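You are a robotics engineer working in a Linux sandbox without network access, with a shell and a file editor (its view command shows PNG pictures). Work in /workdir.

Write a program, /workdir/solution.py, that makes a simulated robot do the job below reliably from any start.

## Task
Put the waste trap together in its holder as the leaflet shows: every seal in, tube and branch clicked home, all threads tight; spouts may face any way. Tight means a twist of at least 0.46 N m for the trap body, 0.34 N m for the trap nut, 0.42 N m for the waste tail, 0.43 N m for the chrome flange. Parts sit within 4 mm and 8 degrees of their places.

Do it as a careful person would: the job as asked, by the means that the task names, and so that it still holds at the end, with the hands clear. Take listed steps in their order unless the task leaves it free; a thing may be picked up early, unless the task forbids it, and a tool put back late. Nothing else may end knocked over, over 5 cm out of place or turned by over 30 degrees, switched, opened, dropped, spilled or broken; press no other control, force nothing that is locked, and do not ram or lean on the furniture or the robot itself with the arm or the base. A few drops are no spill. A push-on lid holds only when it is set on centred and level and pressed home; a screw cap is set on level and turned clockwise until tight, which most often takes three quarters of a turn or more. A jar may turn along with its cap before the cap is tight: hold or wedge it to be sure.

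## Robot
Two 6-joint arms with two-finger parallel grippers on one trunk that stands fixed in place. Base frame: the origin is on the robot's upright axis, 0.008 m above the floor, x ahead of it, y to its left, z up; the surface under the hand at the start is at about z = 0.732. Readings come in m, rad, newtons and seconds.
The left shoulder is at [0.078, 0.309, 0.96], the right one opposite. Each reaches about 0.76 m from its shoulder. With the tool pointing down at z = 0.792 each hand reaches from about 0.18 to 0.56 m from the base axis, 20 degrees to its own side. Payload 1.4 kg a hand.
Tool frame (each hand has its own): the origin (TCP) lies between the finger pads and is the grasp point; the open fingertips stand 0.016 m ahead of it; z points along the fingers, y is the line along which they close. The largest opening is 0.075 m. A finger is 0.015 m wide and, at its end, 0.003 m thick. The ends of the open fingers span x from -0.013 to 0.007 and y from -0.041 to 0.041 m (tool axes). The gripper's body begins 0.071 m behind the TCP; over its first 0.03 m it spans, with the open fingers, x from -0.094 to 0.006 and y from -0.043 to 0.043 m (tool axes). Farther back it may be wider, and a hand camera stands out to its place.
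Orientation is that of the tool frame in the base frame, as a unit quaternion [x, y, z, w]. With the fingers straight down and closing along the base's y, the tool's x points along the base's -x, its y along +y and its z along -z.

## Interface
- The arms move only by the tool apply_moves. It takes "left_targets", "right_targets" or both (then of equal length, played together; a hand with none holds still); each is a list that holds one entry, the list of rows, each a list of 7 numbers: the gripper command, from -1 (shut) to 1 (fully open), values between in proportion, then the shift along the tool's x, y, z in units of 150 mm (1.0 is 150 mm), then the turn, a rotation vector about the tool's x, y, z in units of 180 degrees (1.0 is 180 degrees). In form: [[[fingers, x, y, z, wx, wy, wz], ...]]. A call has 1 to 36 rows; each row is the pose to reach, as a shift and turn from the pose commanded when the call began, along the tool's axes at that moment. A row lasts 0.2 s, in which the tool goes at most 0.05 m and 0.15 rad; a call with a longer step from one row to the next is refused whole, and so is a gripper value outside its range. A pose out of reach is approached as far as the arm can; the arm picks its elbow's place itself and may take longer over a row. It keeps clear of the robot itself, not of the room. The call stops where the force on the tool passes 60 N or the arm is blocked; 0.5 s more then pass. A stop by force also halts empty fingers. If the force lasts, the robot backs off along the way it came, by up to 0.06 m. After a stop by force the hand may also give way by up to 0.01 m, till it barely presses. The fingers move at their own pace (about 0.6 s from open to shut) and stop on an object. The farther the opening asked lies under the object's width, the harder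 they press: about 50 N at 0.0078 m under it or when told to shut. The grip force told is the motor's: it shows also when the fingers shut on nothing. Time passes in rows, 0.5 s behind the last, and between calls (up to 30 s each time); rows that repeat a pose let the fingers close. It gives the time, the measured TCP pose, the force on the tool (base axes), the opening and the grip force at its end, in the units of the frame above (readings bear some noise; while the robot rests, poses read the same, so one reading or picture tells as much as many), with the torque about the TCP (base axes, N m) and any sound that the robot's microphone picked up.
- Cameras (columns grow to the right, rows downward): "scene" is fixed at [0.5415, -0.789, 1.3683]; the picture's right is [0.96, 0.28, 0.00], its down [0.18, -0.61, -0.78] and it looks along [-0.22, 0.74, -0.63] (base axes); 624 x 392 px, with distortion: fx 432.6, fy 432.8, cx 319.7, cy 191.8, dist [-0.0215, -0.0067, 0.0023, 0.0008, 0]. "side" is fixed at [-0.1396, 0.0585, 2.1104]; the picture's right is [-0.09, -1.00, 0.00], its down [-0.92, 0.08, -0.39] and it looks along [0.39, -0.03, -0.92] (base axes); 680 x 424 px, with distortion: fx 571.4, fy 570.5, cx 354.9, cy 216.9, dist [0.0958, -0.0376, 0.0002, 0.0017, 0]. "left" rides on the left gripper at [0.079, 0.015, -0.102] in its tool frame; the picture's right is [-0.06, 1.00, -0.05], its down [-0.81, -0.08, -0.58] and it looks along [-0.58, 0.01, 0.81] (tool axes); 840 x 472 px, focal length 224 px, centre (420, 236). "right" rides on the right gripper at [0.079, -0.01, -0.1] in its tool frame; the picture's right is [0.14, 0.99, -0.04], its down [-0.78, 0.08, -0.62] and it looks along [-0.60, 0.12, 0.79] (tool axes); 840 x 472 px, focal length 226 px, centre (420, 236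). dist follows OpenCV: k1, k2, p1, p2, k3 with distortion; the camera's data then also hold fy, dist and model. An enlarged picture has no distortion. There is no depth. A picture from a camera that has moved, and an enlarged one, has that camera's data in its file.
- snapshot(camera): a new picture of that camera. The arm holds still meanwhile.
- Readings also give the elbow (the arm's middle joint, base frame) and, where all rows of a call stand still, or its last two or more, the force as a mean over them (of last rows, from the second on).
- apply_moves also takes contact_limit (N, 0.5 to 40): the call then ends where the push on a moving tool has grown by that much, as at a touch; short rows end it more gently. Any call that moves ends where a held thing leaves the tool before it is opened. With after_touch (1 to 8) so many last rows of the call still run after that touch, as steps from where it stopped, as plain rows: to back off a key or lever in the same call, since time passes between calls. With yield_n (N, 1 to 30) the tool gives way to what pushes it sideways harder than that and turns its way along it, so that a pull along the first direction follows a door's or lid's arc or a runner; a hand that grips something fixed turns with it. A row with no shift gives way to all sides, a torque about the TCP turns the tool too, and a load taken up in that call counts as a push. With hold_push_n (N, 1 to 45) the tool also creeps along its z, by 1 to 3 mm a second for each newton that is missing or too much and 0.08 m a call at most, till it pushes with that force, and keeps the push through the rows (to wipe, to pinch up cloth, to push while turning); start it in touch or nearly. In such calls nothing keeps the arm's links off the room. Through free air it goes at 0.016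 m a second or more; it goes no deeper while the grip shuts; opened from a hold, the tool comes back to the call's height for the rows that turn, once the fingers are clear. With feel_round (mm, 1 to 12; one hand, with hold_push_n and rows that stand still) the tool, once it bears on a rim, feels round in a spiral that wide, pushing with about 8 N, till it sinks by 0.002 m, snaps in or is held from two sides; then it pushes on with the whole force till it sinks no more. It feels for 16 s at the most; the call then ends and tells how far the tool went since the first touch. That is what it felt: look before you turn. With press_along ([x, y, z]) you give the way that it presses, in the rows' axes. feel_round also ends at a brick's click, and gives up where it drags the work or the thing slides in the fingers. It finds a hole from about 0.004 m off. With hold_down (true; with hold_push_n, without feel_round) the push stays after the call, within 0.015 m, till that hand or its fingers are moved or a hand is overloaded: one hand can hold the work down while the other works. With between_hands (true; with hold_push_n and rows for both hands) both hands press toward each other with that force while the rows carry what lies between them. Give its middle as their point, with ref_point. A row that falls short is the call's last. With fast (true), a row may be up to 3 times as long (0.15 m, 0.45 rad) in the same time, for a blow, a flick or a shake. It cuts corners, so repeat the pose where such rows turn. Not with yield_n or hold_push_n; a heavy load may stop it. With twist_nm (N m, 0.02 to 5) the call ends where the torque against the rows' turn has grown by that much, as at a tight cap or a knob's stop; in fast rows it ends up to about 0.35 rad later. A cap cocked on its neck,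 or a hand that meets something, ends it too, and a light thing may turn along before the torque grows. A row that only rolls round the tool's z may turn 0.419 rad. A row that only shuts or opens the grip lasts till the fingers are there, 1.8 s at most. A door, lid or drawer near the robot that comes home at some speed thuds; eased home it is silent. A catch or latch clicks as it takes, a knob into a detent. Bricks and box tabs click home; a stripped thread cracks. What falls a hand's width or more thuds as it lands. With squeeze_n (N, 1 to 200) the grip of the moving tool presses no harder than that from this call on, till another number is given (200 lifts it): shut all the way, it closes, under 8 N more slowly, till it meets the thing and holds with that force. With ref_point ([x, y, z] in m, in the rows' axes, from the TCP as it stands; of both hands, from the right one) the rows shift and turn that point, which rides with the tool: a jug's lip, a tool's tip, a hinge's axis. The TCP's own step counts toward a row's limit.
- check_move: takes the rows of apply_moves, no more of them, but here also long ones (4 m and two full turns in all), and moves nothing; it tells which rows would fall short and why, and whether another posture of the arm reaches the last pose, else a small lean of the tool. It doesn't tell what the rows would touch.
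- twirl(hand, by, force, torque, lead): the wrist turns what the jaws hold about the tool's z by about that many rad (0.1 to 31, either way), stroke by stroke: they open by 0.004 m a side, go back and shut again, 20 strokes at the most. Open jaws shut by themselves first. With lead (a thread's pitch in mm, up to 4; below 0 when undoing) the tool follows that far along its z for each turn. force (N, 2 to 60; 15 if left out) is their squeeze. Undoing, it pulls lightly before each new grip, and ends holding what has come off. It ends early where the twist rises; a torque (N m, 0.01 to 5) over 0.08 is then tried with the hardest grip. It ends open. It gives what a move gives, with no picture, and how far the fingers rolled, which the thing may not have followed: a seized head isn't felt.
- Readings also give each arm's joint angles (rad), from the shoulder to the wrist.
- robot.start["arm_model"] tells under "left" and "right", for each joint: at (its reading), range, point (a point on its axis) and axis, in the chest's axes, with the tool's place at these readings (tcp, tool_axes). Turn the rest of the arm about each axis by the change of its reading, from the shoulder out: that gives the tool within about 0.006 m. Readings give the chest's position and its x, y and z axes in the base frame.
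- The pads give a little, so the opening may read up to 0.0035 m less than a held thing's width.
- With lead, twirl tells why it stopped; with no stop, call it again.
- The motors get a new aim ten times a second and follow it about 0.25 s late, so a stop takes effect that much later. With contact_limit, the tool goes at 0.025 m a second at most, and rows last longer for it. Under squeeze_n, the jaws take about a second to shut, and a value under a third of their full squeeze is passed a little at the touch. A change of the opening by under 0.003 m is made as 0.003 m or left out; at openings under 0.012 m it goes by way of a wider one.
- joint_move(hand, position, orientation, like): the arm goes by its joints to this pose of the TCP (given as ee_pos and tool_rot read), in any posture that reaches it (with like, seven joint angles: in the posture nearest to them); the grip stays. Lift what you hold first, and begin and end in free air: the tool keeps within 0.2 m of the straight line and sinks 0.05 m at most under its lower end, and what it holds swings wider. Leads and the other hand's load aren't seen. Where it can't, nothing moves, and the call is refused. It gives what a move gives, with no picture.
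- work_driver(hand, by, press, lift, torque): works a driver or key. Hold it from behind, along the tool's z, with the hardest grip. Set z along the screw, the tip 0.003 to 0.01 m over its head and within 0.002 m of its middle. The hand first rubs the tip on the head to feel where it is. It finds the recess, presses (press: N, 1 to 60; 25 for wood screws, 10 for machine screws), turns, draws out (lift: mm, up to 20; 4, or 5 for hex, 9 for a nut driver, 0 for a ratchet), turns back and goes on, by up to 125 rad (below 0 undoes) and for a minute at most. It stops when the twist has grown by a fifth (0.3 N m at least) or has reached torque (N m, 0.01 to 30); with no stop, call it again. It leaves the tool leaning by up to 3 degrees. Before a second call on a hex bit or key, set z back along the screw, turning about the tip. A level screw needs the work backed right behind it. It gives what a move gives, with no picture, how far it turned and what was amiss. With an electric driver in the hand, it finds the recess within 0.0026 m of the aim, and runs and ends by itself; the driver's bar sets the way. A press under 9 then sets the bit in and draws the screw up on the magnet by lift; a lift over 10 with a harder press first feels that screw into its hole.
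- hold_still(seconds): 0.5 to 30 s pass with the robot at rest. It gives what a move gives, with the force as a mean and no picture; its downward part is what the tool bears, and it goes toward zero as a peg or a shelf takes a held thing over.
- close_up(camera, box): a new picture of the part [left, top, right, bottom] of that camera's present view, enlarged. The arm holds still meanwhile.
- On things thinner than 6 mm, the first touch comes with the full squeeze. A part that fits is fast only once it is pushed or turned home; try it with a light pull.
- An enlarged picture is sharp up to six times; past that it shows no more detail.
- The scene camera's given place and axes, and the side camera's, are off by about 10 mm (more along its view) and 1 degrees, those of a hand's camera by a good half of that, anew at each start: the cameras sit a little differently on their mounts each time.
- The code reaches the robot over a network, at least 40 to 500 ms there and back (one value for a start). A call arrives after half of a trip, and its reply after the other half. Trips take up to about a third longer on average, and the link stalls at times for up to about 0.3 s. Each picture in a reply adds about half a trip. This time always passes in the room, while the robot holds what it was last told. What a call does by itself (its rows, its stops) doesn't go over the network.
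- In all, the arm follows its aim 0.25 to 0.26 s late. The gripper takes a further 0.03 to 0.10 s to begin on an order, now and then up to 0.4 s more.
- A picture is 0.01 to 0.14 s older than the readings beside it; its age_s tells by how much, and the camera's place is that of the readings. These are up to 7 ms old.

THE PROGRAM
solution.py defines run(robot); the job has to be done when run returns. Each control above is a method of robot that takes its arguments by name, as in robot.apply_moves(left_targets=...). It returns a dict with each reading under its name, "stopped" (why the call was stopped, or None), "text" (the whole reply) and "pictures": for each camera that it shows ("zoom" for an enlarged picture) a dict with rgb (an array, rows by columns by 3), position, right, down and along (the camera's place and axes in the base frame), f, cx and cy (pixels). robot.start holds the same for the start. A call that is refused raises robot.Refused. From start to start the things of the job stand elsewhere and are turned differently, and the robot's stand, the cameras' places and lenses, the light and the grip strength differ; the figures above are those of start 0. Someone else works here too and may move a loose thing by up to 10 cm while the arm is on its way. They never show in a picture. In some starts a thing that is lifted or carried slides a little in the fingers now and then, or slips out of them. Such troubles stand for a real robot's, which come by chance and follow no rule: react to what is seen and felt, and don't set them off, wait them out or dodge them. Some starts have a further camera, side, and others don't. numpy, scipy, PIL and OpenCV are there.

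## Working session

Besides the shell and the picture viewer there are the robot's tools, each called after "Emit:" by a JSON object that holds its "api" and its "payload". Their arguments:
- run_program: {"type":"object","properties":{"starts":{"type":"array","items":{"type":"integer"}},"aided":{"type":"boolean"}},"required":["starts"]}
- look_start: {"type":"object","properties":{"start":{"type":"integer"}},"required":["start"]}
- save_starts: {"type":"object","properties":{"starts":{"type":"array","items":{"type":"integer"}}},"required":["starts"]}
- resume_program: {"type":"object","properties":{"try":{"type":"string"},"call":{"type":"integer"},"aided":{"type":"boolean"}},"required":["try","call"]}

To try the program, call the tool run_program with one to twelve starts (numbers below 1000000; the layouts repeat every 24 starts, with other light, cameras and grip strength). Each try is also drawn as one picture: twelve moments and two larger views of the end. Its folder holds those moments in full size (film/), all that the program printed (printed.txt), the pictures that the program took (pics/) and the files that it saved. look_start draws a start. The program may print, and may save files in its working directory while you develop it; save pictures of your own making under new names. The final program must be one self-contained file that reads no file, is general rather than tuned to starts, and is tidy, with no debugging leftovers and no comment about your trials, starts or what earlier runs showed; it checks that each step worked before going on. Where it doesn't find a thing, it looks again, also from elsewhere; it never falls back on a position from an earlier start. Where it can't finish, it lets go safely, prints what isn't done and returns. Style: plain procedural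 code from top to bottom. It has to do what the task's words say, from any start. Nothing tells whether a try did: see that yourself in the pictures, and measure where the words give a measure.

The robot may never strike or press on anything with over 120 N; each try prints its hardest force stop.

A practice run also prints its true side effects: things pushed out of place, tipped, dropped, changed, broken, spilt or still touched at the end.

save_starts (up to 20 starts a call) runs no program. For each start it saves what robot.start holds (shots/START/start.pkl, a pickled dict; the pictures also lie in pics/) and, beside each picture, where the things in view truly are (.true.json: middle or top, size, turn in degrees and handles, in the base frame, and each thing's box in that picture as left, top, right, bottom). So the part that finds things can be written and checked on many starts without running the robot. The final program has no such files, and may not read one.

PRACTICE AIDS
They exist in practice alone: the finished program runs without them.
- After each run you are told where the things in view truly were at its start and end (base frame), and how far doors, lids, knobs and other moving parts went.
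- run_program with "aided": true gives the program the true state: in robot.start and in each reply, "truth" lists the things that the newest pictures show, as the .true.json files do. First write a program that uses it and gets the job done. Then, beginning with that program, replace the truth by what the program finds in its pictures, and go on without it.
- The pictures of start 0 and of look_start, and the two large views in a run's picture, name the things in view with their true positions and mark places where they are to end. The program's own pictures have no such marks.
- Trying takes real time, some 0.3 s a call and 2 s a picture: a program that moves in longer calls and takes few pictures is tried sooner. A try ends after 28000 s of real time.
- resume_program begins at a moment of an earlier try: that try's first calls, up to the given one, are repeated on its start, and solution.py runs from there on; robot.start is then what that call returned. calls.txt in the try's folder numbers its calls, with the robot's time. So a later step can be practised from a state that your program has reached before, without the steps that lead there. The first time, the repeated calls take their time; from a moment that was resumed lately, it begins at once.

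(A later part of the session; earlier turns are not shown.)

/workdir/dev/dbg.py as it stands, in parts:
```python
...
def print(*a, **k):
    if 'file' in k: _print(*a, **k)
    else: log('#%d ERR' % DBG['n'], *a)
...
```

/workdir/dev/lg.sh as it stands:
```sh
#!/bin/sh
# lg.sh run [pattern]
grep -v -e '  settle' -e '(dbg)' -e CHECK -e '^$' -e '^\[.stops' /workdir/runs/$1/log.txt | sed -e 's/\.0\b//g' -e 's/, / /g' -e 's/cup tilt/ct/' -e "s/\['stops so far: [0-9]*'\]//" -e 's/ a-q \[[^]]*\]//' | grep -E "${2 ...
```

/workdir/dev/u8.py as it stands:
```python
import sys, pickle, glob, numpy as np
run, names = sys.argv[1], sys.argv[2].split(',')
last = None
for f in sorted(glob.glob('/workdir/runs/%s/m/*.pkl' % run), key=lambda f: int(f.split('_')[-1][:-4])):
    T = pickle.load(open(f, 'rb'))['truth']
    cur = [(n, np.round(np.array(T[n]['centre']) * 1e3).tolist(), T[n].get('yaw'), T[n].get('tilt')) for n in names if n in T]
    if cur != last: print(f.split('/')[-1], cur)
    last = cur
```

Emit:
{"api": "run_program", "payload": {"starts": [74,122,131,135,124,136,132,121,129,133,120,134], "aided": true}}

```text
start 74: the program ran to its end; ended at 1402 s after 763 calls; force stops 0; side effects: none; picture: runs/045_start74/film.png
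truly, at the start (base frame, m): black cup seal middle [0.288, 0.15, 0.752], turned -68.0 degrees; red pipe seal middle [0.373, -0.196, 0.753], turned -84.0 degrees; yellow slip ring middle [0.361, 0.271, 0.752], turned 104.0 degrees; blue washer middle [0.483, -0.259, 0.752], turned 115.0 degrees; overflow collar middle [0.554, 0.019, 0.752], turned 3.0 degrees; orange sink seal middle [0.271, 0.252, 0.753], turned -66.0 degrees; basin stopper middle [0.346, 0.323, 0.756], turned 172.0 degrees; trap body middle [0.444, -0.068, 0.775], turned 38.0 degrees; dip tube middle [0.421, 0.227, 0.758], turned -83.0 degrees; trap nut middle [0.485, -0.149, 0.754], turned 29.0 degrees; hose branch middle [0.483, 0.359, 0.77], turned -131.0 degrees; waste tail middle [0.36, 0.169, 0.763], turned -79.0 degrees; chrome flange middle [0.284, 0.056, 0.756], turned 3.0 degrees; trap cup middle [0.447, 0.058, 0.768], turned -77.0 degrees; green work board middle [0.405, 0.049, 0.745], turned -77.0 degrees; leaflet middle [0.695, 0.073, 0.864], turned -78.0 degrees
truly, at the end (base frame, m): black cup seal middle [0.447, 0.058, 0.78], turned -49.0 degrees; red pipe seal middle [0.447, 0.058, 0.85], turned -57.0 degrees; yellow slip ring middle [0.448, 0.057, 0.854], turned 115.0 degrees; blue washer middle [0.446, 0.058, 0.916], turned -153.0 degrees; overflow collar middle [0.457, 0.056, 0.946], turned -4.0 degrees; orange sink seal middle [0.447, 0.058, 0.959], turned -21.0 degrees; basin stopper middle [0.447, 0.058, 0.974], turned 135.0 degrees; trap body middle [0.436, 0.058, 0.815], turned 178.0 degrees; dip tube middle [0.447, 0.058, 0.855], turned 31.0 degrees; trap nut middle [0.447, 0.058, 0.848], turned -135.0 degrees; hose branch middle [0.435, 0.058, 0.902], turned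 178.0 degrees; waste tail middle [0.447, 0.058, 0.939], turned 39.0 degrees; chrome flange middle [0.447, 0.058, 0.956], turned -141.0 degrees; numbered head middle [0.393, 0.642, 0.841], turned -77.0 degrees; tamper guard middle [0.393, 0.642, 0.839], turned -77.0 degrees; scrap tray middle [0.464, 0.528, 0.742], turned -88.0 degrees

start 122: the program ran to its end; ended at 1187 s after 519 calls; force stops 0; side effects: none; picture: runs/045_start122/film.png
truly, at the start (base frame, m): black cup seal middle [0.288, 0.15, 0.752], turned -68.0 degrees; red pipe seal middle [0.372, -0.195, 0.753], turned -82.0 degrees; yellow slip ring middle [0.361, 0.271, 0.752], turned 104.0 degrees; blue washer middle [0.486, -0.261, 0.752], turned 115.0 degrees; overflow collar middle [0.554, 0.019, 0.752], turned 3.0 degrees; orange sink seal middle [0.271, 0.251, 0.753], turned -66.0 degrees; basin stopper middle [0.346, 0.323, 0.756], turned 172.0 degrees; trap body middle [0.444, -0.068, 0.775], turned 38.0 degrees; dip tube middle [0.421, 0.227, 0.758], turned -7.0 degrees; trap nut middle [0.485, -0.149, 0.754], turned 29.0 degrees; hose branch middle [0.483, 0.359, 0.77], turned -131.0 degrees; waste tail middle [0.36, 0.169, 0.763], turned -79.0 degrees; chrome flange middle [0.284, 0.056, 0.756], turned 3.0 degrees; trap cup middle [0.447, 0.058, 0.768], turned -77.0 degrees; green work board middle [0.405, 0.049, 0.745], turned -77.0 degrees; leaflet middle [0.696, 0.073, 0.864], turned -78.0 degrees
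truly, at the end (base frame, m): black cup seal middle [0.447, 0.058, 0.78], turned -42.0 degrees; red pipe seal middle [0.447, 0.059, 0.85], turned -54.0 degrees; yellow slip ring middle [0.447, 0.058, 0.854], turned 124.0 degrees; blue washer middle [0.447, 0.057, 0.916], turned -151.0 degrees; overflow collar middle [0.454, 0.051, 0.946], turned -48.0 degrees; orange sink seal middle [0.447, 0.058, 0.959], turned -27.0 degrees; basin stopper middle [0.447, 0.058, 0.974], turned 169.0 degrees; trap body middle [0.436, 0.057, 0.815], turned -178.0 degrees; dip tube middle [0.447, 0.058, 0.855], turned 5.0 degrees; trap nut middle [0.447, 0.058, 0.848], turned -140.0 degrees; hose branch middle [0.435, 0.059, 0.902], turned 176.0 degrees; waste tail middle [0.447, 0.058, 0.939], turned 141.0 degrees; chrome flange middle [0.447, 0.058, 0.956], turned -157.0 degrees; numbered head middle [0.393, 0.642, 0.841], turned -77.0 degrees; tamper guard middle [0.393, 0.642, 0.839], turned -77.0 degrees; scrap tray middle [0.464, 0.528, 0.742], turned -88.0 degrees

start 131: the program ran to its end; ended at 1220 s after 588 calls; force stops 0; side effects: none; picture: runs/045_start131/film.png
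truly, at the start (base frame, m): black cup seal middle [0.427, 0.184, 0.759], turned 82.0 degrees; red pipe seal middle [0.483, -0.168, 0.759], turned -57.0 degrees; yellow slip ring middle [0.501, 0.296, 0.759], turned 125.0 degrees; blue washer middle [0.408, 0.277, 0.759], turned -76.0 degrees; overflow collar middle [0.713, -0.212, 0.759], turned 174.0 degrees; orange sink seal middle [0.593, -0.242, 0.76], turned -82.0 degrees; basin stopper middle [0.492, 0.108, 0.762], turned -135.0 degrees; trap body middle [0.45, -0.01, 0.781], turned -29.0 degrees; dip tube middle [0.558, 0.416, 0.765], turned -137.0 degrees; trap nut middle [0.554, -0.119, 0.761], turned -151.0 degrees; hose branch middle [0.363, 0.411, 0.777], turned 12.0 degrees; waste tail middle [0.649, 0.177, 0.77], turned 77.0 degrees; chrome flange middle [0.476, -0.26, 0.763], turned 6.0 degrees; numbered head middle [0.554, 0.665, 0.847], turned -81.0 degrees; tamper guard middle [0.554, 0.665, 0.846], turned -81.0 degrees
truly, at the end (base frame, m): black cup seal middle [0.574, 0.079, 0.787], turned 121.0 degrees; red pipe seal middle [0.574, 0.079, 0.856], turned -21.0 degrees; yellow slip ring middle [0.573, 0.079, 0.861], turned 130.0 degrees; blue washer middle [0.574, 0.078, 0.923], turned -56.0 degrees; overflow collar middle [0.564, 0.081, 0.953], turned 174.0 degrees; orange sink seal middle [0.574, 0.079, 0.966], turned 27.0 degrees; basin stopper middle [0.574, 0.079, 0.981], turned -151.0 degrees; trap body middle [0.564, 0.084, 0.821], turned 151.0 degrees; dip tube middle [0.574, 0.079, 0.862], turned -129.0 degrees; trap nut middle [0.574, 0.079, 0.855], turned 45.0 degrees; hose branch middle [0.581, 0.069, 0.909], turned -54.0 degrees; waste tail middle [0.574, 0.079, 0.946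], turned -120.0 degrees; chrome flange middle [0.574, 0.079, 0.963], turned -155.0 degrees; numbered head middle [0.554, 0.665, 0.847], turned -81.0 degrees; tamper guard middle [0.554, 0.665, 0.846], turned -81.0 degrees

start 135: the program ran to its end; ended at 1319 s after 581 calls; force stops 0; side effects: none; picture: runs/045_start135/film.png
truly, at the start (base frame, m): black cup seal middle [0.382, 0.16, 0.753], turned 64.0 degrees; red pipe seal middle [0.357, -0.193, 0.753], turned -77.0 degrees; yellow slip ring middle [0.483, 0.253, 0.753], turned -115.0 degrees; blue washer middle [0.449, -0.288, 0.753], turned -101.0 degrees; overflow collar middle [0.564, -0.247, 0.753], turned 73.0 degrees; orange sink seal middle [0.394, 0.259, 0.754], turned -101.0 degrees; basin stopper middle [0.613, 0.323, 0.757], turned -100.0 degrees; trap body middle [0.46, -0.151, 0.775], turned 29.0 degrees; dip tube middle [0.634, 0.256, 0.759], turned 136.0 degrees; trap nut middle [0.409, -0.08, 0.755], turned 114.0 degrees; hose branch middle [0.36, 0.386, 0.771], turned 147.0 degrees; waste tail middle [0.54, 0.338, 0.764], turned -21.0 degrees; chrome flange middle [0.323, -0.019, 0.757], turned -91.0 degrees; green work board middle [0.462, 0.029, 0.745], turned -94.0 degrees; trap cup middle [0.504, 0.026, 0.769], turned -94.0 degrees
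truly, at the end (base frame, m): black cup seal middle [0.505, 0.026, 0.781], turned 109.0 degrees; red pipe seal middle [0.504, 0.027, 0.851], turned -23.0 degrees; yellow slip ring middle [0.505, 0.027, 0.855], turned -80.0 degrees; blue washer middle [0.505, 0.027, 0.917], turned -5.0 degrees; overflow collar middle [0.502, 0.036, 0.947], turned 107.0 degrees; orange sink seal middle [0.505, 0.026, 0.96], turned -62.0 degrees; basin stopper middle [0.505, 0.026, 0.975], turned -136.0 degrees; trap body middle [0.495, 0.02, 0.815], turned -148.0 degrees; dip tube middle [0.505, 0.026, 0.856], turned 159.0 degrees; trap nut middle [0.505, 0.026, 0.849], turned -59.0 degrees; hose branch middle [0.504, 0.038, 0.903], turned 96.0 degrees; waste tail middle [0.505, 0.026, 0.94], turned 111.0 degrees; chrome flange middle [0.505, 0.026, 0.957], turned 98.0 degrees

start 124: the program ran to its end; ended at 1294 s after 628 calls; force stops 0; side effects: none; picture: runs/045_start124/film.png
truly, at the start (base frame, m): black cup seal middle [0.418, 0.211, 0.754], turned 74.0 degrees; red pipe seal middle [0.363, -0.143, 0.755], turned 96.0 degrees; yellow slip ring middle [0.521, 0.296, 0.754], turned 52.0 degrees; blue washer middle [0.449, -0.245, 0.754], turned 96.0 degrees; overflow collar middle [0.609, -0.015, 0.754], turned 17.0 degrees; orange sink seal middle [0.433, 0.307, 0.755], turned -89.0 degrees; basin stopper middle [0.597, 0.401, 0.758], turned -108.0 degrees; trap body middle [0.514, -0.063, 0.777], turned 128.0 degrees; dip tube middle [0.609, 0.172, 0.76], turned 142.0 degrees; trap nut middle [0.38, 0.025, 0.756], turned -103.0 degrees; hose branch middle [0.542, 0.211, 0.772], turned -110.0 degrees; waste tail middle [0.361, -0.246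, 0.765], turned -175.0 degrees; chrome flange middle [0.377, 0.354, 0.758], turned -160.0 degrees; green work board middle [0.484, 0.073, 0.747], turned -98.0 degrees; trap cup middle [0.526, 0.067, 0.77], turned -98.0 degrees
truly, at the end (base frame, m): black cup seal middle [0.526, 0.067, 0.782], turned 106.0 degrees; red pipe seal middle [0.526, 0.067, 0.852], turned 134.0 degrees; yellow slip ring middle [0.526, 0.067, 0.857], turned 91.0 degrees; blue washer middle [0.527, 0.067, 0.919], turned -149.0 degrees; overflow collar middle [0.536, 0.064, 0.949], turned -6.0 degrees; orange sink seal middle [0.526, 0.067, 0.962], turned 168.0 degrees; basin stopper middle [0.527, 0.067, 0.976], turned -141.0 degrees; trap body middle [0.533, 0.058, 0.817], turned -54.0 degrees; dip tube middle [0.526, 0.067, 0.858], turned 75.0 degrees; trap nut middle [0.526, 0.067, 0.851], turned 85.0 degrees; hose branch middle [0.519, 0.058, 0.905], turned -128.0 degrees; waste tail middle [0.526, 0.067, 0.942], turned 24.0 degrees; chrome flange middle [0.526, 0.067, 0.959], turned -21.0 degrees

start 136: the program ran to its end; ended at 1768 s after 803 calls; force stops 0; side effects: none; picture: runs/045_start136/film.png
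truly, at the start (base frame, m): black cup seal middle [0.325, 0.179, 0.76], turned 108.0 degrees; red pipe seal middle [0.421, 0.283, 0.761], turned -112.0 degrees; yellow slip ring middle [0.334, -0.173, 0.76], turned -67.0 degrees; blue washer middle [0.427, -0.262, 0.76], turned -89.0 degrees; overflow collar middle [0.548, -0.031, 0.76], turned -170.0 degrees; orange sink seal middle [0.326, 0.283, 0.761], turned 68.0 degrees; basin stopper middle [0.335, 0.116, 0.764], turned -57.0 degrees; trap body middle [0.439, -0.121, 0.783], turned -24.0 degrees; dip tube middle [0.349, 0.049, 0.766], turned 108.0 degrees; trap nut middle [0.316, -0.042, 0.762], turned 92.0 degrees; hose branch middle [0.398, 0.408, 0.778], turned -47.0 degrees; waste tail middle [0.326, 0.409, 0.771], turned 94.0 degrees; chrome flange middle [0.263, -0.273, 0.764], turned -171.0 degrees; green work board middle [0.416, 0.057, 0.753], turned -89.0 degrees; trap cup middle [0.458, 0.058, 0.776], turned -89.0 degrees
truly, at the end (base frame, m): black cup seal middle [0.458, 0.058, 0.788], turned 147.0 degrees; red pipe seal middle [0.458, 0.058, 0.858], turned -78.0 degrees; yellow slip ring middle [0.458, 0.058, 0.862], turned -41.0 degrees; blue washer middle [0.458, 0.057, 0.924], turned 10.0 degrees; overflow collar middle [0.45, 0.053, 0.954], turned -155.0 degrees; orange sink seal middle [0.458, 0.058, 0.967], turned 111.0 degrees; basin stopper middle [0.458, 0.058, 0.982], turned -43.0 degrees; trap body middle [0.448, 0.063, 0.822], turned 154.0 degrees; dip tube middle [0.458, 0.058, 0.863], turned 51.0 degrees; trap nut middle [0.458, 0.058, 0.856], turned -74.0 degrees; hose branch middle [0.46, 0.047, 0.91], turned -82.0 degrees; waste tail middle [0.458, 0.058, 0.947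], turned -179.0 degrees; chrome flange middle [0.458, 0.058, 0.964], turned 45.0 degrees

start 132: the program ran to its end; ended at 1011 s after 554 calls; force stops 0; side effects: none; picture: runs/045_start132/film.png
truly, at the start (base frame, m): black cup seal middle [0.364, 0.243, 0.764], turned 78.0 degrees; red pipe seal middle [0.442, -0.101, 0.764], turned -56.0 degrees; yellow slip ring middle [0.44, 0.365, 0.764], turned 92.0 degrees; blue washer middle [0.345, 0.34, 0.764], turned 115.0 degrees; overflow collar middle [0.665, -0.139, 0.764], turned -71.0 degrees; orange sink seal middle [0.553, -0.171, 0.765], turned -88.0 degrees; basin stopper middle [0.571, 0.345, 0.767], turned 160.0 degrees; trap body middle [0.371, 0.113, 0.786], turned -32.0 degrees; dip tube middle [0.474, 0.499, 0.77], turned -70.0 degrees; trap nut middle [0.454, 0.016, 0.766], turned -29.0 degrees; hose branch middle [0.29, 0.388, 0.782], turned -153.0 degrees; waste tail middle [0.255, 0.481, 0.775], turned -117.0 degrees; chrome flange middle [0.419, -0.204, 0.768], turned 46.0 degrees; green work board middle [0.478, 0.142, 0.756], turned -78.0 degrees; trap cup middle [0.52, 0.151, 0.78], turned -78.0 degrees; scrap tray middle [0.465, 0.629, 0.754], turned -93.0 degrees
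truly, at the end (base frame, m): black cup seal middle [0.52, 0.15, 0.792], turned 119.0 degrees; red pipe seal middle [0.52, 0.15, 0.861], turned -24.0 degrees; yellow slip ring middle [0.52, 0.15, 0.866], turned -98.0 degrees; blue washer middle [0.52, 0.15, 0.928], turned 156.0 degrees; overflow collar middle [0.529, 0.149, 0.958], turned -10.0 degrees; orange sink seal middle [0.52, 0.151, 0.971], turned -59.0 degrees; basin stopper middle [0.52, 0.15, 0.986], turned 139.0 degrees; trap body middle [0.51, 0.155, 0.826], turned 153.0 degrees; dip tube middle [0.52, 0.15, 0.867], turned 99.0 degrees; trap nut middle [0.52, 0.15, 0.86], turned 163.0 degrees; hose branch middle [0.511, 0.158, 0.914], turned 137.0 degrees; waste tail middle [0.52, 0.15, 0.951], turned -59.0 degrees; chrome flange middle [0.52, 0.15, 0.968], turned -101.0 degrees; scrap tray middle [0.465, 0.629, 0.754], turned -93.0 degrees

start 121: the program ran to its end; ended at 1349 s after 748 calls; force stops 0; side effects: none; picture: runs/045_start121/film.png
truly, at the start (base frame, m): black cup seal middle [0.468, 0.067, 0.757], turned -88.0 degrees; red pipe seal middle [0.575, 0.152, 0.757], turned -90.0 degrees; yellow slip ring middle [0.414, -0.285, 0.757], turned 69.0 degrees; blue washer middle [0.498, -0.391, 0.757], turned 95.0 degrees; overflow collar middle [0.577, -0.43, 0.757], turned -177.0 degrees; orange sink seal middle [0.478, 0.164, 0.758], turned -114.0 degrees; basin stopper middle [0.664, 0.26, 0.761], turned -2.0 degrees; trap body middle [0.398, 0.0, 0.779], turned 30.0 degrees; dip tube middle [0.725, 0.091, 0.763], turned 106.0 degrees; trap nut middle [0.577, -0.224, 0.759], turned -39.0 degrees; hose branch middle [0.406, -0.149, 0.775], turned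 -70.0 degrees; waste tail middle [0.546, 0.283, 0.768], turned -39.0 degrees; chrome flange middle [0.342, -0.351, 0.761], turned -30.0 degrees; green work board middle [0.535, -0.071, 0.749], turned -98.0 degrees; trap cup middle [0.577, -0.078, 0.773], turned -98.0 degrees
truly, at the end (base frame, m): black cup seal middle [0.576, -0.077, 0.785], turned -159.0 degrees; red pipe seal middle [0.576, -0.077, 0.855], turned 173.0 degrees; yellow slip ring middle [0.577, -0.077, 0.859], turned 5.0 degrees; blue washer middle [0.577, -0.077, 0.921], turned -174.0 degrees; overflow collar middle [0.57, -0.084, 0.951], turned -136.0 degrees; orange sink seal middle [0.576, -0.077, 0.964], turned -174.0 degrees; basin stopper middle [0.576, -0.077, 0.979], turned -97.0 degrees; trap body middle [0.565, -0.077, 0.819], turned 179.0 degrees; dip tube middle [0.576, -0.077, 0.86], turned 88.0 degrees; trap nut middle [0.576, -0.077, 0.853], turned 151.0 degrees; hose branch middle [0.578, -0.089, 0.907], turned -83.0 degrees; waste tail middle [0.576, -0.077, 0.944], turned 96.0 degrees; chrome flange middle [0.576, -0.077, 0.961], turned 158.0 degrees

start 129: the program ran to its end; ended at 1411 s after 810 calls; force stops 0; side effects: none; picture: runs/045_start129/film.png
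truly, at the start (base frame, m): black cup seal middle [0.469, 0.135, 0.765], turned -102.0 degrees; red pipe seal middle [0.584, 0.217, 0.766], turned 57.0 degrees; yellow slip ring middle [0.418, -0.218, 0.765], turned 54.0 degrees; blue washer middle [0.488, 0.235, 0.765], turned -108.0 degrees; overflow collar middle [0.593, -0.331, 0.765], turned 87.0 degrees; orange sink seal middle [0.49, -0.321, 0.766], turned -113.0 degrees; basin stopper middle [0.751, 0.238, 0.769], turned -111.0 degrees; trap body middle [0.467, -0.11, 0.788], turned 2.0 degrees; dip tube middle [0.471, 0.039, 0.771], turned 160.0 degrees; trap nut middle [0.347, -0.281, 0.767], turned -1.0 degrees; hose branch middle [0.396, 0.024, 0.783], turned -142.0 degrees; waste tail middle [0.572, 0.294, 0.776], turned 167.0 degrees; chrome flange middle [0.638, 0.105, 0.769], turned 46.0 degrees; green work board middle [0.538, -0.005, 0.758], turned -99.0 degrees; trap cup middle [0.58, -0.012, 0.781], turned -99.0 degrees
truly, at the end (base frame, m): black cup seal middle [0.592, -0.052, 0.793], turned 136.0 degrees; red pipe seal middle [0.579, -0.012, 0.863], turned -46.0 degrees; yellow slip ring middle [0.58, -0.011, 0.868], turned 6.0 degrees; blue washer middle [0.58, -0.012, 0.93], turned -81.0 degrees; overflow collar middle [0.571, -0.013, 0.96], turned -176.0 degrees; orange sink seal middle [0.58, -0.011, 0.973], turned -19.0 degrees; basin stopper middle [0.58, -0.011, 0.988], turned -137.0 degrees; trap body middle [0.569, -0.01, 0.828], turned 172.0 degrees; dip tube middle [0.58, -0.011, 0.869], turned 98.0 degrees; trap nut middle [0.58, -0.011, 0.862], turned 156.0 degrees; hose branch middle [0.569, -0.016, 0.916], turned -157.0 degrees; waste tail middle [0.58, -0.011,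 0.953], turned -56.0 degrees; chrome flange middle [0.58, -0.011, 0.97], turned -150.0 degrees

start 133: the program ran to its end; ended at 1370 s after 799 calls; force stops 0; side effects: none; picture: runs/045_start133/film.png
truly, at the start (base frame, m): black cup seal middle [0.422, 0.085, 0.753], turned 103.0 degrees; red pipe seal middle [0.512, 0.192, 0.753], turned -93.0 degrees; yellow slip ring middle [0.445, -0.272, 0.753], turned 103.0 degrees; blue washer middle [0.546, -0.355, 0.753], turned 79.0 degrees; overflow collar middle [0.653, -0.339, 0.753], turned -20.0 degrees; orange sink seal middle [0.413, 0.183, 0.754], turned -92.0 degrees; basin stopper middle [0.551, 0.235, 0.756], turned 169.0 degrees; trap body middle [0.398, -0.023, 0.775], turned 122.0 degrees; dip tube middle [0.667, 0.091, 0.759], turned 179.0 degrees; trap nut middle [0.469, -0.168, 0.755], turned -145.0 degrees; hose branch middle [0.544, 0.071, 0.771], turned -95.0 degrees; waste tail middle [0.481, 0.307, 0.764], turned 2.0 degrees; chrome flange middle [0.483, -0.334, 0.757], turned 123.0 degrees; numbered head middle [0.596, 0.554, 0.841], turned -86.0 degrees; tamper guard middle [0.596, 0.554, 0.84], turned -86.0 degrees; corroded capsule middle [0.547, 0.592, 0.748], turned -50.0 degrees
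truly, at the end (base frame, m): black cup seal middle [0.56, -0.031, 0.781], turned 59.0 degrees; red pipe seal middle [0.56, -0.032, 0.85], turned -40.0 degrees; yellow slip ring middle [0.56, -0.032, 0.855], turned -173.0 degrees; blue washer middle [0.56, -0.032, 0.917], turned 153.0 degrees; overflow collar middle [0.569, -0.028, 0.947], turned 24.0 degrees; orange sink seal middle [0.56, -0.031, 0.96], turned -161.0 degrees; basin stopper middle [0.559, -0.031, 0.975], turned 138.0 degrees; trap body middle [0.555, -0.042, 0.815], turned -114.0 degrees; dip tube middle [0.56, -0.031, 0.856], turned -173.0 degrees; trap nut middle [0.56, -0.031, 0.849], turned 33.0 degrees; hose branch middle [0.557, -0.043, 0.903], turned -106.0 degrees; waste tail middle [0.56, -0.031, 0.94], turned 141.0 degrees; chrome flange middle [0.56, -0.031, 0.957], turned -126.0 degrees; numbered head middle [0.596, 0.554, 0.841], turned -86.0 degrees; tamper guard middle [0.596, 0.554, 0.84], turned -86.0 degrees; corroded capsule middle [0.547, 0.592, 0.748], turned -50.0 degrees

start 120: the program ran to its end; ended at 1190 s after 563 calls; force stops 0; side effects: none; picture: runs/045_start120/film.png
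truly, at the start (base frame, m): black cup seal middle [0.354, 0.117, 0.753], turned -95.0 degrees; red pipe seal middle [0.469, 0.196, 0.753], turned -107.0 degrees; yellow slip ring middle [0.291, -0.231, 0.753], turned -83.0 degrees; blue washer middle [0.368, -0.338, 0.753], turned 91.0 degrees; overflow collar middle [0.471, -0.38, 0.753], turned -71.0 degrees; orange sink seal middle [0.379, 0.215, 0.754], turned -108.0 degrees; basin stopper middle [0.462, 0.126, 0.757], turned 157.0 degrees; trap body middle [0.453, -0.124, 0.775], turned -47.0 degrees; dip tube middle [0.563, 0.231, 0.759], turned 14.0 degrees; trap nut middle [0.309, -0.168, 0.755], turned -14.0 degrees; hose branch middle [0.526, 0.086, 0.771], turned -9.0 degrees; waste tail middle [0.463, 0.345, 0.764], turned -130.0 degrees; chrome flange middle [0.352, -0.079, 0.757], turned 10.0 degrees; trap cup middle [0.459, -0.029, 0.769], turned -101.0 degrees; green work board middle [0.417, -0.021, 0.745], turned -101.0 degrees; numbered head middle [0.643, 0.528, 0.841], turned -101.0 degrees
truly, at the end (base frame, m): black cup seal middle [0.459, -0.029, 0.781], turned -139.0 degrees; red pipe seal middle [0.459, -0.03, 0.851], turned -59.0 degrees; yellow slip ring middle [0.459, -0.03, 0.855], turned -135.0 degrees; blue washer middle [0.46, -0.03, 0.917], turned 62.0 degrees; overflow collar middle [0.469, -0.026, 0.947], turned 22.0 degrees; orange sink seal middle [0.459, -0.029, 0.96], turned -153.0 degrees; basin stopper middle [0.459, -0.029, 0.975], turned 145.0 degrees; trap body middle [0.449, -0.025, 0.815], turned 159.0 degrees; dip tube middle [0.459, -0.029, 0.856], turned 76.0 degrees; trap nut middle [0.459, -0.029, 0.849], turned 141.0 degrees; hose branch middle [0.469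, -0.035, 0.903], turned -31.0 degrees; waste tail middle [0.459, -0.029, 0.94], turned -31.0 degrees; chrome flange middle [0.459, -0.029, 0.957], turned 177.0 degrees

start 134: the program ran to its end; ended at 1296 s after 671 calls; force stops 0; side effects: none; picture: runs/045_start134/film.png
truly, at the start (base frame, m): black cup seal middle [0.408, 0.018, 0.771], turned -113.0 degrees; red pipe seal middle [0.324, -0.329, 0.771], turned -137.0 degrees; yellow slip ring middle [0.531, 0.092, 0.771], turned -90.0 degrees; blue washer middle [0.389, -0.436, 0.771], turned -85.0 degrees; overflow collar middle [0.477, -0.434, 0.771], turned -153.0 degrees; orange sink seal middle [0.433, 0.114, 0.772], turned -122.0 degrees; basin stopper middle [0.664, 0.132, 0.774], turned -99.0 degrees; trap body middle [0.458, -0.24, 0.793], turned -9.0 degrees; dip tube middle [0.486, -0.011, 0.777], turned 150.0 degrees; trap nut middle [0.301, -0.172, 0.773], turned -83.0 degrees; hose branch middle [0.584, -0.006, 0.789], turned -69.0 degrees; waste tail middle [0.445, 0.205, 0.782], turned -13.0 degrees; chrome flange middle [0.269, -0.388, 0.775], turned 154.0 degrees; green work board middle [0.466, -0.125, 0.763], turned -104.0 degrees; trap cup middle [0.507, -0.136, 0.787], turned -104.0 degrees; numbered head middle [0.722, 0.41, 0.859], turned -104.0 degrees
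truly, at the end (base frame, m): black cup seal middle [0.507, -0.135, 0.799], turned -175.0 degrees; yellow slip ring middle [0.506, -0.135, 0.873], turned -133.0 degrees; blue washer middle [0.507, -0.135, 0.935], turned 1.0 degrees; overflow collar middle [0.499, -0.141, 0.965], turned -149.0 degrees; orange sink seal middle [0.507, -0.135, 0.978], turned -177.0 degrees; basin stopper middle [0.507, -0.135, 0.994], turned -144.0 degrees; trap body middle [0.496, -0.133, 0.833], turned 170.0 degrees; dip tube middle [0.507, -0.135, 0.874], turned -127.0 degrees; trap nut middle [0.507, -0.135, 0.867], turned 58.0 degrees; hose branch middle [0.501, -0.146, 0.921], turned -118.0 degrees; waste tail middle [0.507, -0.135, 0.958], turned 106.0 degrees; chrome flange middle [0.507, -0.135, 0.975], turned 61.0 degrees
```

```bash
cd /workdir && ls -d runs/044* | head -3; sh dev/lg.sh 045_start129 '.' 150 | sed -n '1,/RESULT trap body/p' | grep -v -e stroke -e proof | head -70
```

```text
SURVEY [1.1 1.28 1.19] min 0.41 off [] lacking []
BEGIN 05:58:57
#63 PICK black cup seal right lean 35 -1 t 139
#75 picked gap 1.8 off [-0.4 0.9 0.3] [-0.3 1.1 0.3]
#77 joint [-2 -3.1 25.5] 8 F [1 1 -0] ax [-0 -0.1] T [-3 -3 26] t9 ct0
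#83 joint [0.7 -2.2 4.5] 9 F [-0 1 -0] ax [-0.1 -0.1] T [0 -2 5] t9 ct0
#87 joint [1.2 -2.3 0.4] 9 F [-1 -0 1] ax [-0.1 0.1] T [1 -2 1] t9 ct0
#89 joint [-0 0.4 0.5] 8 F [-1 -1 -0] ax [-0.1 0.1] T [-1 0 1] t8 ct0
#91 on trap black cup seal [0.6 -7.4] 8 0.66 oh -1000 T [0 1 -7] t8 ct0
RESULT black cup seal T [0 1 -7] t8 ct0 seat 16 t 205 06:00:03
#91 PICK trap body right lean 40 0 t 205
#98 picked gap 39.2 off [-0.2 0.8 -0.4] [-0.3 -1.2 0.3]
#100 joint [-2.1 -1.6 29.6] 1 F [-2 -1 -2] ax [0.1 0.1] T [-2 -1 31] t0 ct0
#106 joint [-2.3 -0.2 5.7] 3 F [2 1 -2] ax [-0.2 0] T [-2 1 6] t2 ct0
#110 joint [-0.9 -0.9 11.4] 2 F [-1 -1 -1] ax [-0.1 0] T [-1 -0 12] t1 ct0
#113 joint [-0.7 -0.8 11.5] 2 F [-1 0 -1] ax [-0.1 0.1] T [-0 -0 12] t1 ct0
    press aim -5.7 at -6.1 aside 3.1 push 0 [0.6 0.3 3.3] T [-0 1 -6] t1 ct1
#118 started? 0 [1.6 -5.8] askew 1 T [-0 1 -6] t1 ct1 T [0 1 -10] t1 ct1
#134 TEXT stopped in row 4 (right hand): the torque grew by the amount asked; the commanded pose is now the measured one
#155 TEXT stopped in row 9 (right hand): the torque grew by the amount asked; the commanded pose is now the measured one
#173 TEXT stopped in row 9 (right hand): the torque grew by the amount asked; the commanded pose is now the measured one
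#195 TEXT stopped in row 14 (right hand): the torque grew by the amount asked; the commanded pose is now the measured one
#213 TEXT stopped in row 14 (right hand): the torque grew by the amount asked; the commanded pose is now the measured one
#231 TEXT stopped in row 12 (right hand): the torque grew by the amount asked; the commanded pose is now the measured one
#250 TEXT stopped in row 20 (right hand): the torque grew by the amount asked; the commanded pose is now the measured one
RESULT trap body T [-1 0 -13] t0 ct0 seat 12.5 t 473 06:11:12ls: cannot access 'runs/044*': No such file or directory
```

```bash
cd /workdir && for s in 74 122 131 135 124 136 132 121 129 133 120 134; do echo "== $s"; sh dev/lg.sh 045_start$s 'ERR|CRASH|leant|TEXT|lacking \[.+\]|off \[.+\] lack' 120 | grep -v -e 'heard: snap' -e 'torque grew' -e 'put together' -e 'held thing' | head -14; done
```

```text
== 74
#71 ERR Mishap: the grasp missed the black cup seal.
#81 ERR Mishap: the grasp missed the black cup seal.
#321 ERR Mishap: the yellow slip ring would not start on the dip tube.
#515 TEXT heard: thud
#516 ERR Mishap: the waste tail slipped out of the fingers.
#543 ERR Mishap: the waste tail cannot be gripped as planned.
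#622 ERR Mishap: the grasp missed the overflow collar.
#723 ERR Mishap: the basin stopper is not where it was.
== 122
#345 ERR Mishap: the waste tail slipped out of the fingers.
== 131
== 135
#425 ERR Mishap: the trap does not stand as it did.
== 124
== 136
#133 ERR Mishap: the dip tube is not where it was.
#141 ERR Mishap: the dip tube is not where it was.
#149 ERR Mishap: the dip tube is not where it was.
#214 ERR Mishap: the dip tube is not where it was.
#278 ERR Mishap: the dip tube is not where it was.
#340 ERR Mishap: the dip tube is nowhere to be seen.
== 132
== 121
#562 ERR Mishap: the chrome flange is not where it was.
#685 TEXT heard: thud
#686 ERR Mishap: the basin stopper slipped out of the fingers.
#715 ERR Mishap: the basin stopper is not where it was.
#744 TEXT stopped in row 11 (right hand): the arm was blocked; the commanded pose is now the measured one
== 129
#787 TEXT stopped in row 14 (left hand): the arm was blocked; the commanded pose is now the measured one
#790 ERR Mishap: the basin stopper does not sit in its place.
#806 TEXT stopped in row 14 (right hand): the arm was blocked; the commanded pose is now the measured one
== 133
SURVEY [1.16 1.2 1.2] min 0.51 off ['waste tail'] lacking []
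#313 ERR Mishap: the yellow slip ring would not start on the dip tube.
#487 ERR Mishap: the waste tail is not where it was.
#615 TEXT heard: thud
#616 ERR Mishap: the chrome flange slipped out of the fingers.
#640 ERR Mishap: the chrome flange is not where it was.
#795 TEXT stopped in row 15 (left hand): the arm was blocked; the commanded pose is now the measured one
== 120
#159 ERR Mishap: the dip tube slipped out of the fingers.
== 134
#367 ERR Mishap: the hose branch is not where it was.
#449 ERR Mishap: the waste tail slipped out of the fingers.
```

```bash
cd /workdir && sh dev/lg.sh 045_start129 '.' 125 | sed -n '/started? 0/,/RESULT trap body/p' | head -150 | grep -e stroke -e RESULT -e proof | awk '/proof/{p=$0;n++;next}{if(n)print "   x" n p; n=0; print}' | head -44; python3 dev/u8.py 045_start129 'black cup seal,trap body' | head -30
```

```text
  stroke 28..-16 turned 44 twist 0.09 [-2.4 -3.6 -2.8] 39.2  T [-1 0 -7] t1 ct1 yaws [-102]
  stroke 73..-16 turned 134 twist 0.07 [0.9 0.3 -0.1] 38.9  T [-0 -0 -8] t0 ct0 yaws [-102]
  stroke 73..-16 turned 224 twist 0.06 [0.8 -1.1 -0.6] 38.9  T [-0 0 -8] t0 ct0 yaws [-102]
  stroke 73..-16 turned 314 twist 0.14 [-3 -3.9 -1] 38.9  T [0 -1 -8] t1 ct1 yaws [-102]
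  stroke 73..-16 turned 404 twist 0.05 [1.9 0.1 -2] 38.9  T [0 1 -9] t0 ct0 yaws [-102]
  stroke 73..69 turned 424 twist -0.03 [-3.5 -1.5 -1.4] 39.6 STOP T [-0 1 -9] t1 ct0 yaws [-100]
   x12    proof 9.3 0.20 [0.9 -0.5 2.1] T [-0 0 -9] t1 ct1 yaws [-102]
  stroke 73..40 turned 495 twist -0.06 [-1.7 0.3 -0.3] 38.9 STOP T [-0 2 -9] t1 ct1 yaws [-97]
   x12    proof 12.4 0.19 [2.3 1.8 4.2] T [-0 0 -10] t0 ct0 yaws [-102]
  stroke 73..25 turned 579 twist 0.01 [0.2 0.6 -0.9] 38.9 STOP T [-1 1 -10] t1 ct1 yaws [-100]
   x12    proof 18.1 0.12 [-1.4 0 4.6] T [-1 1 -9] t0 ct0 yaws [-102]
  stroke 73..-15 turned 698 twist 0.16 [-1 -1.7 0.5] 40  T [-0 -0 -11] t0 ct0 yaws [-102]
  stroke 73..22 turned 749 twist -0.04 [-0.1 0.2 2.9] 40 STOP T [-0 1 -11] t0 ct0 yaws [-101]
   x12    proof 13.2 0.15 [1 0.2 1.8] T [-0 0 -11] t0 ct0 yaws [-102]
  stroke 73..19 turned 838 twist -0.02 [1 0.4 0.5] 38.9 STOP T [-0 1 -12] t0 ct0 yaws [-101]
   x12    proof 11.3 0.19 [0.5 1 4.2] T [-1 -0 -12] t0 ct0 yaws [-102]
  stroke 73..30 turned 917 twist -0.01 [-1 -0.5 2.3] 38.9 STOP T [-0 1 -12] t0 ct0 yaws [-101]
   x12    proof 18.8 0.13 [2.8 1.1 3.8] T [-1 0 -13] t0 ct0 yaws [-102]
  stroke 73..-3 turned 1023 twist -0.01 [0.6 2.3 4.3] 40 STOP T [0 0 -13] t0 ct0 yaws [-101]
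   x6    proof 36.8 0.92 [-0.3 -2.5 7.9] T [0 0 -13] t0 ct0 yaws [-102]
RESULT trap body T [-1 0 -13] t0 ct0 seat 12.5 t 473 06:11:12
RESULT dip tube T [1 1 -27] t0 ct0 seat 26.5 t 566 06:13:28
RESULT red pipe seal T [0 1 -5] t13 ct0 seat 43.5 t 598 06:14:11
RESULT yellow slip ring T [0 0 -36] t7 ct0 seat 38.5 t 637 06:16:01
  stroke 28..-22 turned 50 twist 0.01 [-0.4 -1.8 -1.4] 48.6  T [0 0 -48] t1 ct1 yaws [-101]
  stroke 77..-22 turned 150 twist 0.02 [-1.5 -1.2 -0.3] 50  T [0 0 -49] t1 ct1 yaws [-101]
  stroke 77..-22 turned 250 twist 0.01 [-2.2 -2 0.3] 50  T [0 0 -49] t1 ct1 yaws [-101]
  stroke 78..-21 turned 350 twist 0.06 [-0.1 -1.2 0.3] 49  T [0 0 -50] t1 ct1 yaws [-102]
  stroke 78..-21 turned 450 twist 0.01 [-0.2 0.2 0.4] 49.7  T [0 0 -51] t1 ct1 yaws [-101]
  stroke 78..-21 turned 550 twist 0.04 [-3.2 -3.1 0.4] 50  T [0 0 -51] t1 ct1 yaws [-101]
  stroke 78..-21 turned 649 twist 0.04 [0.4 -0.4 -0.3] 49.3  T [0 0 -52] t1 ct1 yaws [-101]
065_1.pkl [('black cup seal', [469.0, 135.0, 765.0], -102.0, 0), ('trap body', [467.0, -110.0, 788.0], 2.0, 0)]
075_2.pkl [('black cup seal', [468.0, 135.0, 800.0], -101.0, 2), ('trap body', [467.0, -110.0, 788.0], 2.0, 0)]
077_3.pkl [('black cup seal', [577.0, -15.0, 835.0], -170.0, 9), ('trap body', [467.0, -110.0, 788.0], 2.0, 0)]
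083_5.pkl [('black cup seal', [580.0, -14.0, 814.0], -171.0, 9), ('trap body', [467.0, -110.0, 788.0], 2.0, 0)]
087_7.pkl [('black cup seal', [581.0, -14.0, 810.0], -171.0, 9), ('trap body', [467.0, -110.0, 788.0], 2.0, 0)]
089_9.pkl [('black cup seal', [579.0, -12.0, 810.0], -171.0, 8), ('trap body', [467.0, -110.0, 788.0], 2.0, 0)]
091_11.pkl [('black cup seal', [580.0, -11.0, 802.0], -171.0, 8), ('trap body', [467.0, -110.0, 788.0], 2.0, 0)]
098_14.pkl [('black cup seal', [580.0, -11.0, 802.0], -171.0, 8), ('trap body', [465.0, -110.0, 829.0], 2.0, 1)]
100_15.pkl [('black cup seal', [580.0, -11.0, 802.0], -171.0, 8), ('trap body', [589.0, -11.0, 870.0], 11.0, 0)]
106_17.pkl [('black cup seal', [580.0, -11.0, 802.0], -171.0, 8), ('trap body', [589.0, -9.0, 846.0], 11.0, 2)]
110_19.pkl [('black cup seal', [580.0, -11.0, 802.0], -171.0, 8), ('trap body', [590.0, -10.0, 852.0], 11.0, 1)]
113_21.pkl [('black cup seal', [580.0, -11.0, 802.0], -171.0, 8), ('trap body', [591.0, -10.0, 852.0], 11.0, 1)]
118_23.pkl [('black cup seal', [580.0, -10.0, 800.0], -173.0, 1), ('trap body', [591.0, -8.0, 835.0], 11.0, 1)]
266_24.pkl [('black cup seal', [590.0, -53.0, 794.0], 133.0, 0), ('trap body', [568.0, -11.0, 828.0], 176.0, 0)]
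279_29.pkl [('black cup seal', [590.0, -53.0, 793.0], 133.0, 0), ('trap body', [568.0, -11.0, 828.0], 176.0, 0)]
306_37.pkl [('black cup seal', [591.0, -53.0, 793.0], 135.0, 0), ('trap body', [569.0, -11.0, 828.0], 177.0, 0)]
315_38.pkl [('black cup seal', [591.0, -53.0, 793.0], 135.0, 0), ('trap body', [568.0, -11.0, 828.0], 177.0, 0)]
324_39.pkl [('black cup seal', [591.0, -53.0, 793.0], 135.0, 0), ('trap body', [569.0, -11.0, 828.0], 177.0, 0)]
333_46.pkl [('black cup seal', [591.0, -53.0, 793.0], 135.0, 0), ('trap body', [568.0, -11.0, 828.0], 177.0, 0)]
366_57.pkl [('black cup seal', [592.0, -53.0, 793.0], 136.0, 0), ('trap body', [568.0, -12.0, 828.0], 179.0, 0)]
385_67.pkl [('black cup seal', [592.0, -52.0, 793.0], 137.0, 0), ('trap body', [568.0, -11.0, 828.0], 179.0, 0)]
427_68.pkl [('black cup seal', [590.0, -53.0, 793.0], 133.0, 0), ('trap body', [569.0, -10.0, 828.0], 170.0, 0)]
432_69.pkl [('black cup seal', [590.0, -53.0, 793.0], 134.0, 0), ('trap body', [569.0, -10.0, 828.0], 170.0, 0)]
442_74.pkl [('black cup seal', [590.0, -53.0, 793.0], 134.0, 0), ('trap body', [568.0, -10.0, 828.0], 170.0, 0)]
450_75.pkl [('black cup seal', [590.0, -53.0, 793.0], 134.0, 0), ('trap body', [569.0, -10.0, 828.0], 170.0, 0)]
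490_104.pkl [('black cup seal', [591.0, -53.0, 793.0], 134.0, 1), ('trap body', [569.0, -10.0, 828.0], 171.0, 1)]
549_105.pkl [('black cup seal', [590.0, -53.0, 793.0], 133.0, 0), ('trap body', [569.0, -10.0, 828.0], 170.0, 0)]
571_112.pkl [('black cup seal', [590.0, -53.0, 793.0], 134.0, 0), ('trap body', [569.0, -10.0, 828.0], 170.0, 0)]
619_138.pkl [('black cup seal', [591.0, -52.0, 795.0], 136.0, 2), ('trap body', [567.0, -10.0, 828.0], 173.0, 2)]
626_139.pkl [('black cup seal', [592.0, -52.0, 793.0], 136.0, 0), ('trap body', [569.0, -10.0, 828.0], 172.0, 0)]
```

```bash
cd /workdir && cat dev/raw.py | head -20; python3 dev/raw.py 2 0.6 045_start129:91,118,315,432
```

```text
# raw pictures: raw.py cols scale run:n[,n..] ...
exec(open('/workdir/dev/ld.py').read())
ims=[];lab=[]
for a in sys.argv[3:]:
    run,ns=a.split(':')
    for n in ns.split(','):
        f=sorted(glob.glob(f'/workdir/runs/{run}/m/{int(n):03d}_*.pkl'))[0]
        ims.append(unpack(pickle.load(open(f,'rb'))['view'])['rgb']); lab.append(run+':'+n)
mont('/workdir/dev/a.png',ims,int(sys.argv[1]),float(sys.argv[2]),lab)
```

View /workdir/dev/a.png

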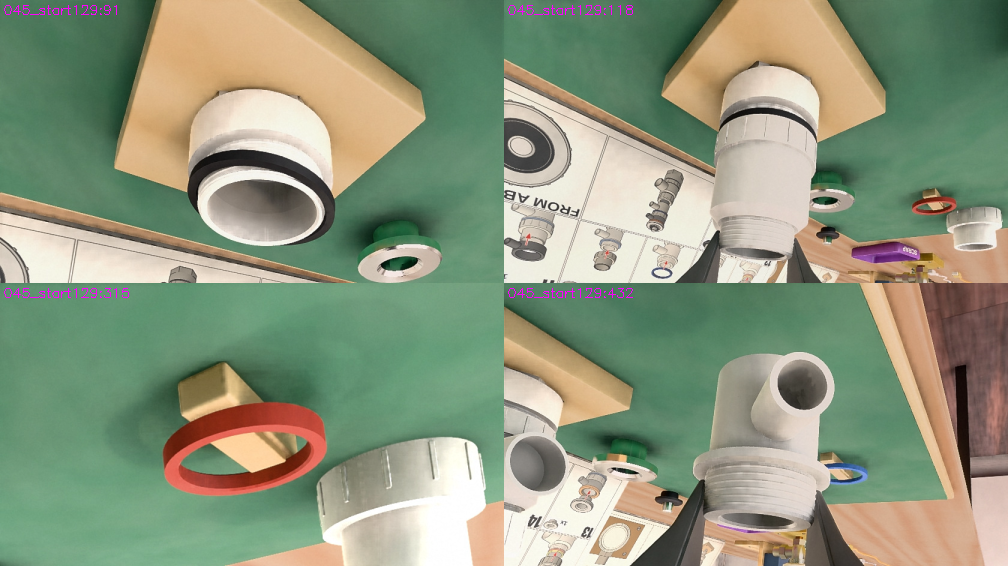

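```bash
cd /workdir && ls runs/045_start129/m | cut -d_ -f1 | uniq | tr '\n' ' ' | cut -c1-300; python3 dev/raw.py 2 0.6 045_start129:293,306,333,385 2>&1 | tail -1; ls runs/045_start129/film | head -30
```

```text
065 075 077 083 087 089 091 093 098 100 106 110 113 118 266 267 270 271 274 279 281 291 296 298 300 306 315 324 326 329 331 333 335 338 342 344 348 357 366 368 375 377 379 381 385 427 432 434 437 442 450 456 458 461 463 467 469 471 476 478 481 484 486 490 549 555 557 561 567 571 573 578 580 586 588 
IndexError: list index out of range
00_0s.png
01_39s.png
02_107s.png
03_185s.png
04_258s.png
05_364s.png
06_459s.png
07_636s.png
08_878s.png
09_1083s.png
10_1270s.png
11_1411s.png
```

View /workdir/dev/a.png

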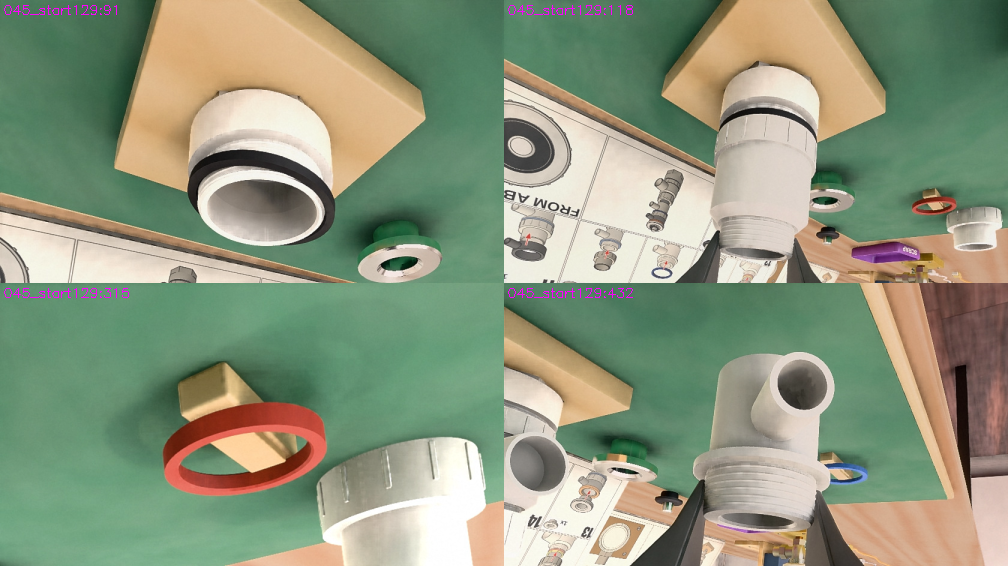

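```bash
cd /workdir && python3 dev/raw.py 2 0.6 045_start129:291,324,377,306 2>&1 | tail -1; python3 - <<'E'
import cv2,numpy as np
a=cv2.imread('/workdir/dev/a.png'); f=[cv2.imread('/workdir/runs/045_start129/film/'+n) for n in ('04_258s.png','05_364s.png','11_1411s.png')]; print(f[0].shape)
b=np.hstack(f); b=cv2.resize(b,None,fx=a.shape[1]/b.shape[1],fy=a.shape[1]/b.shape[1],interpolation=cv2.INTER_AREA); cv2.imwrite('/workdir/dev/a.png',np.vstack([a,b[:,:a.shape[1]]]))
E
```

```text
(400, 640, 3)
```

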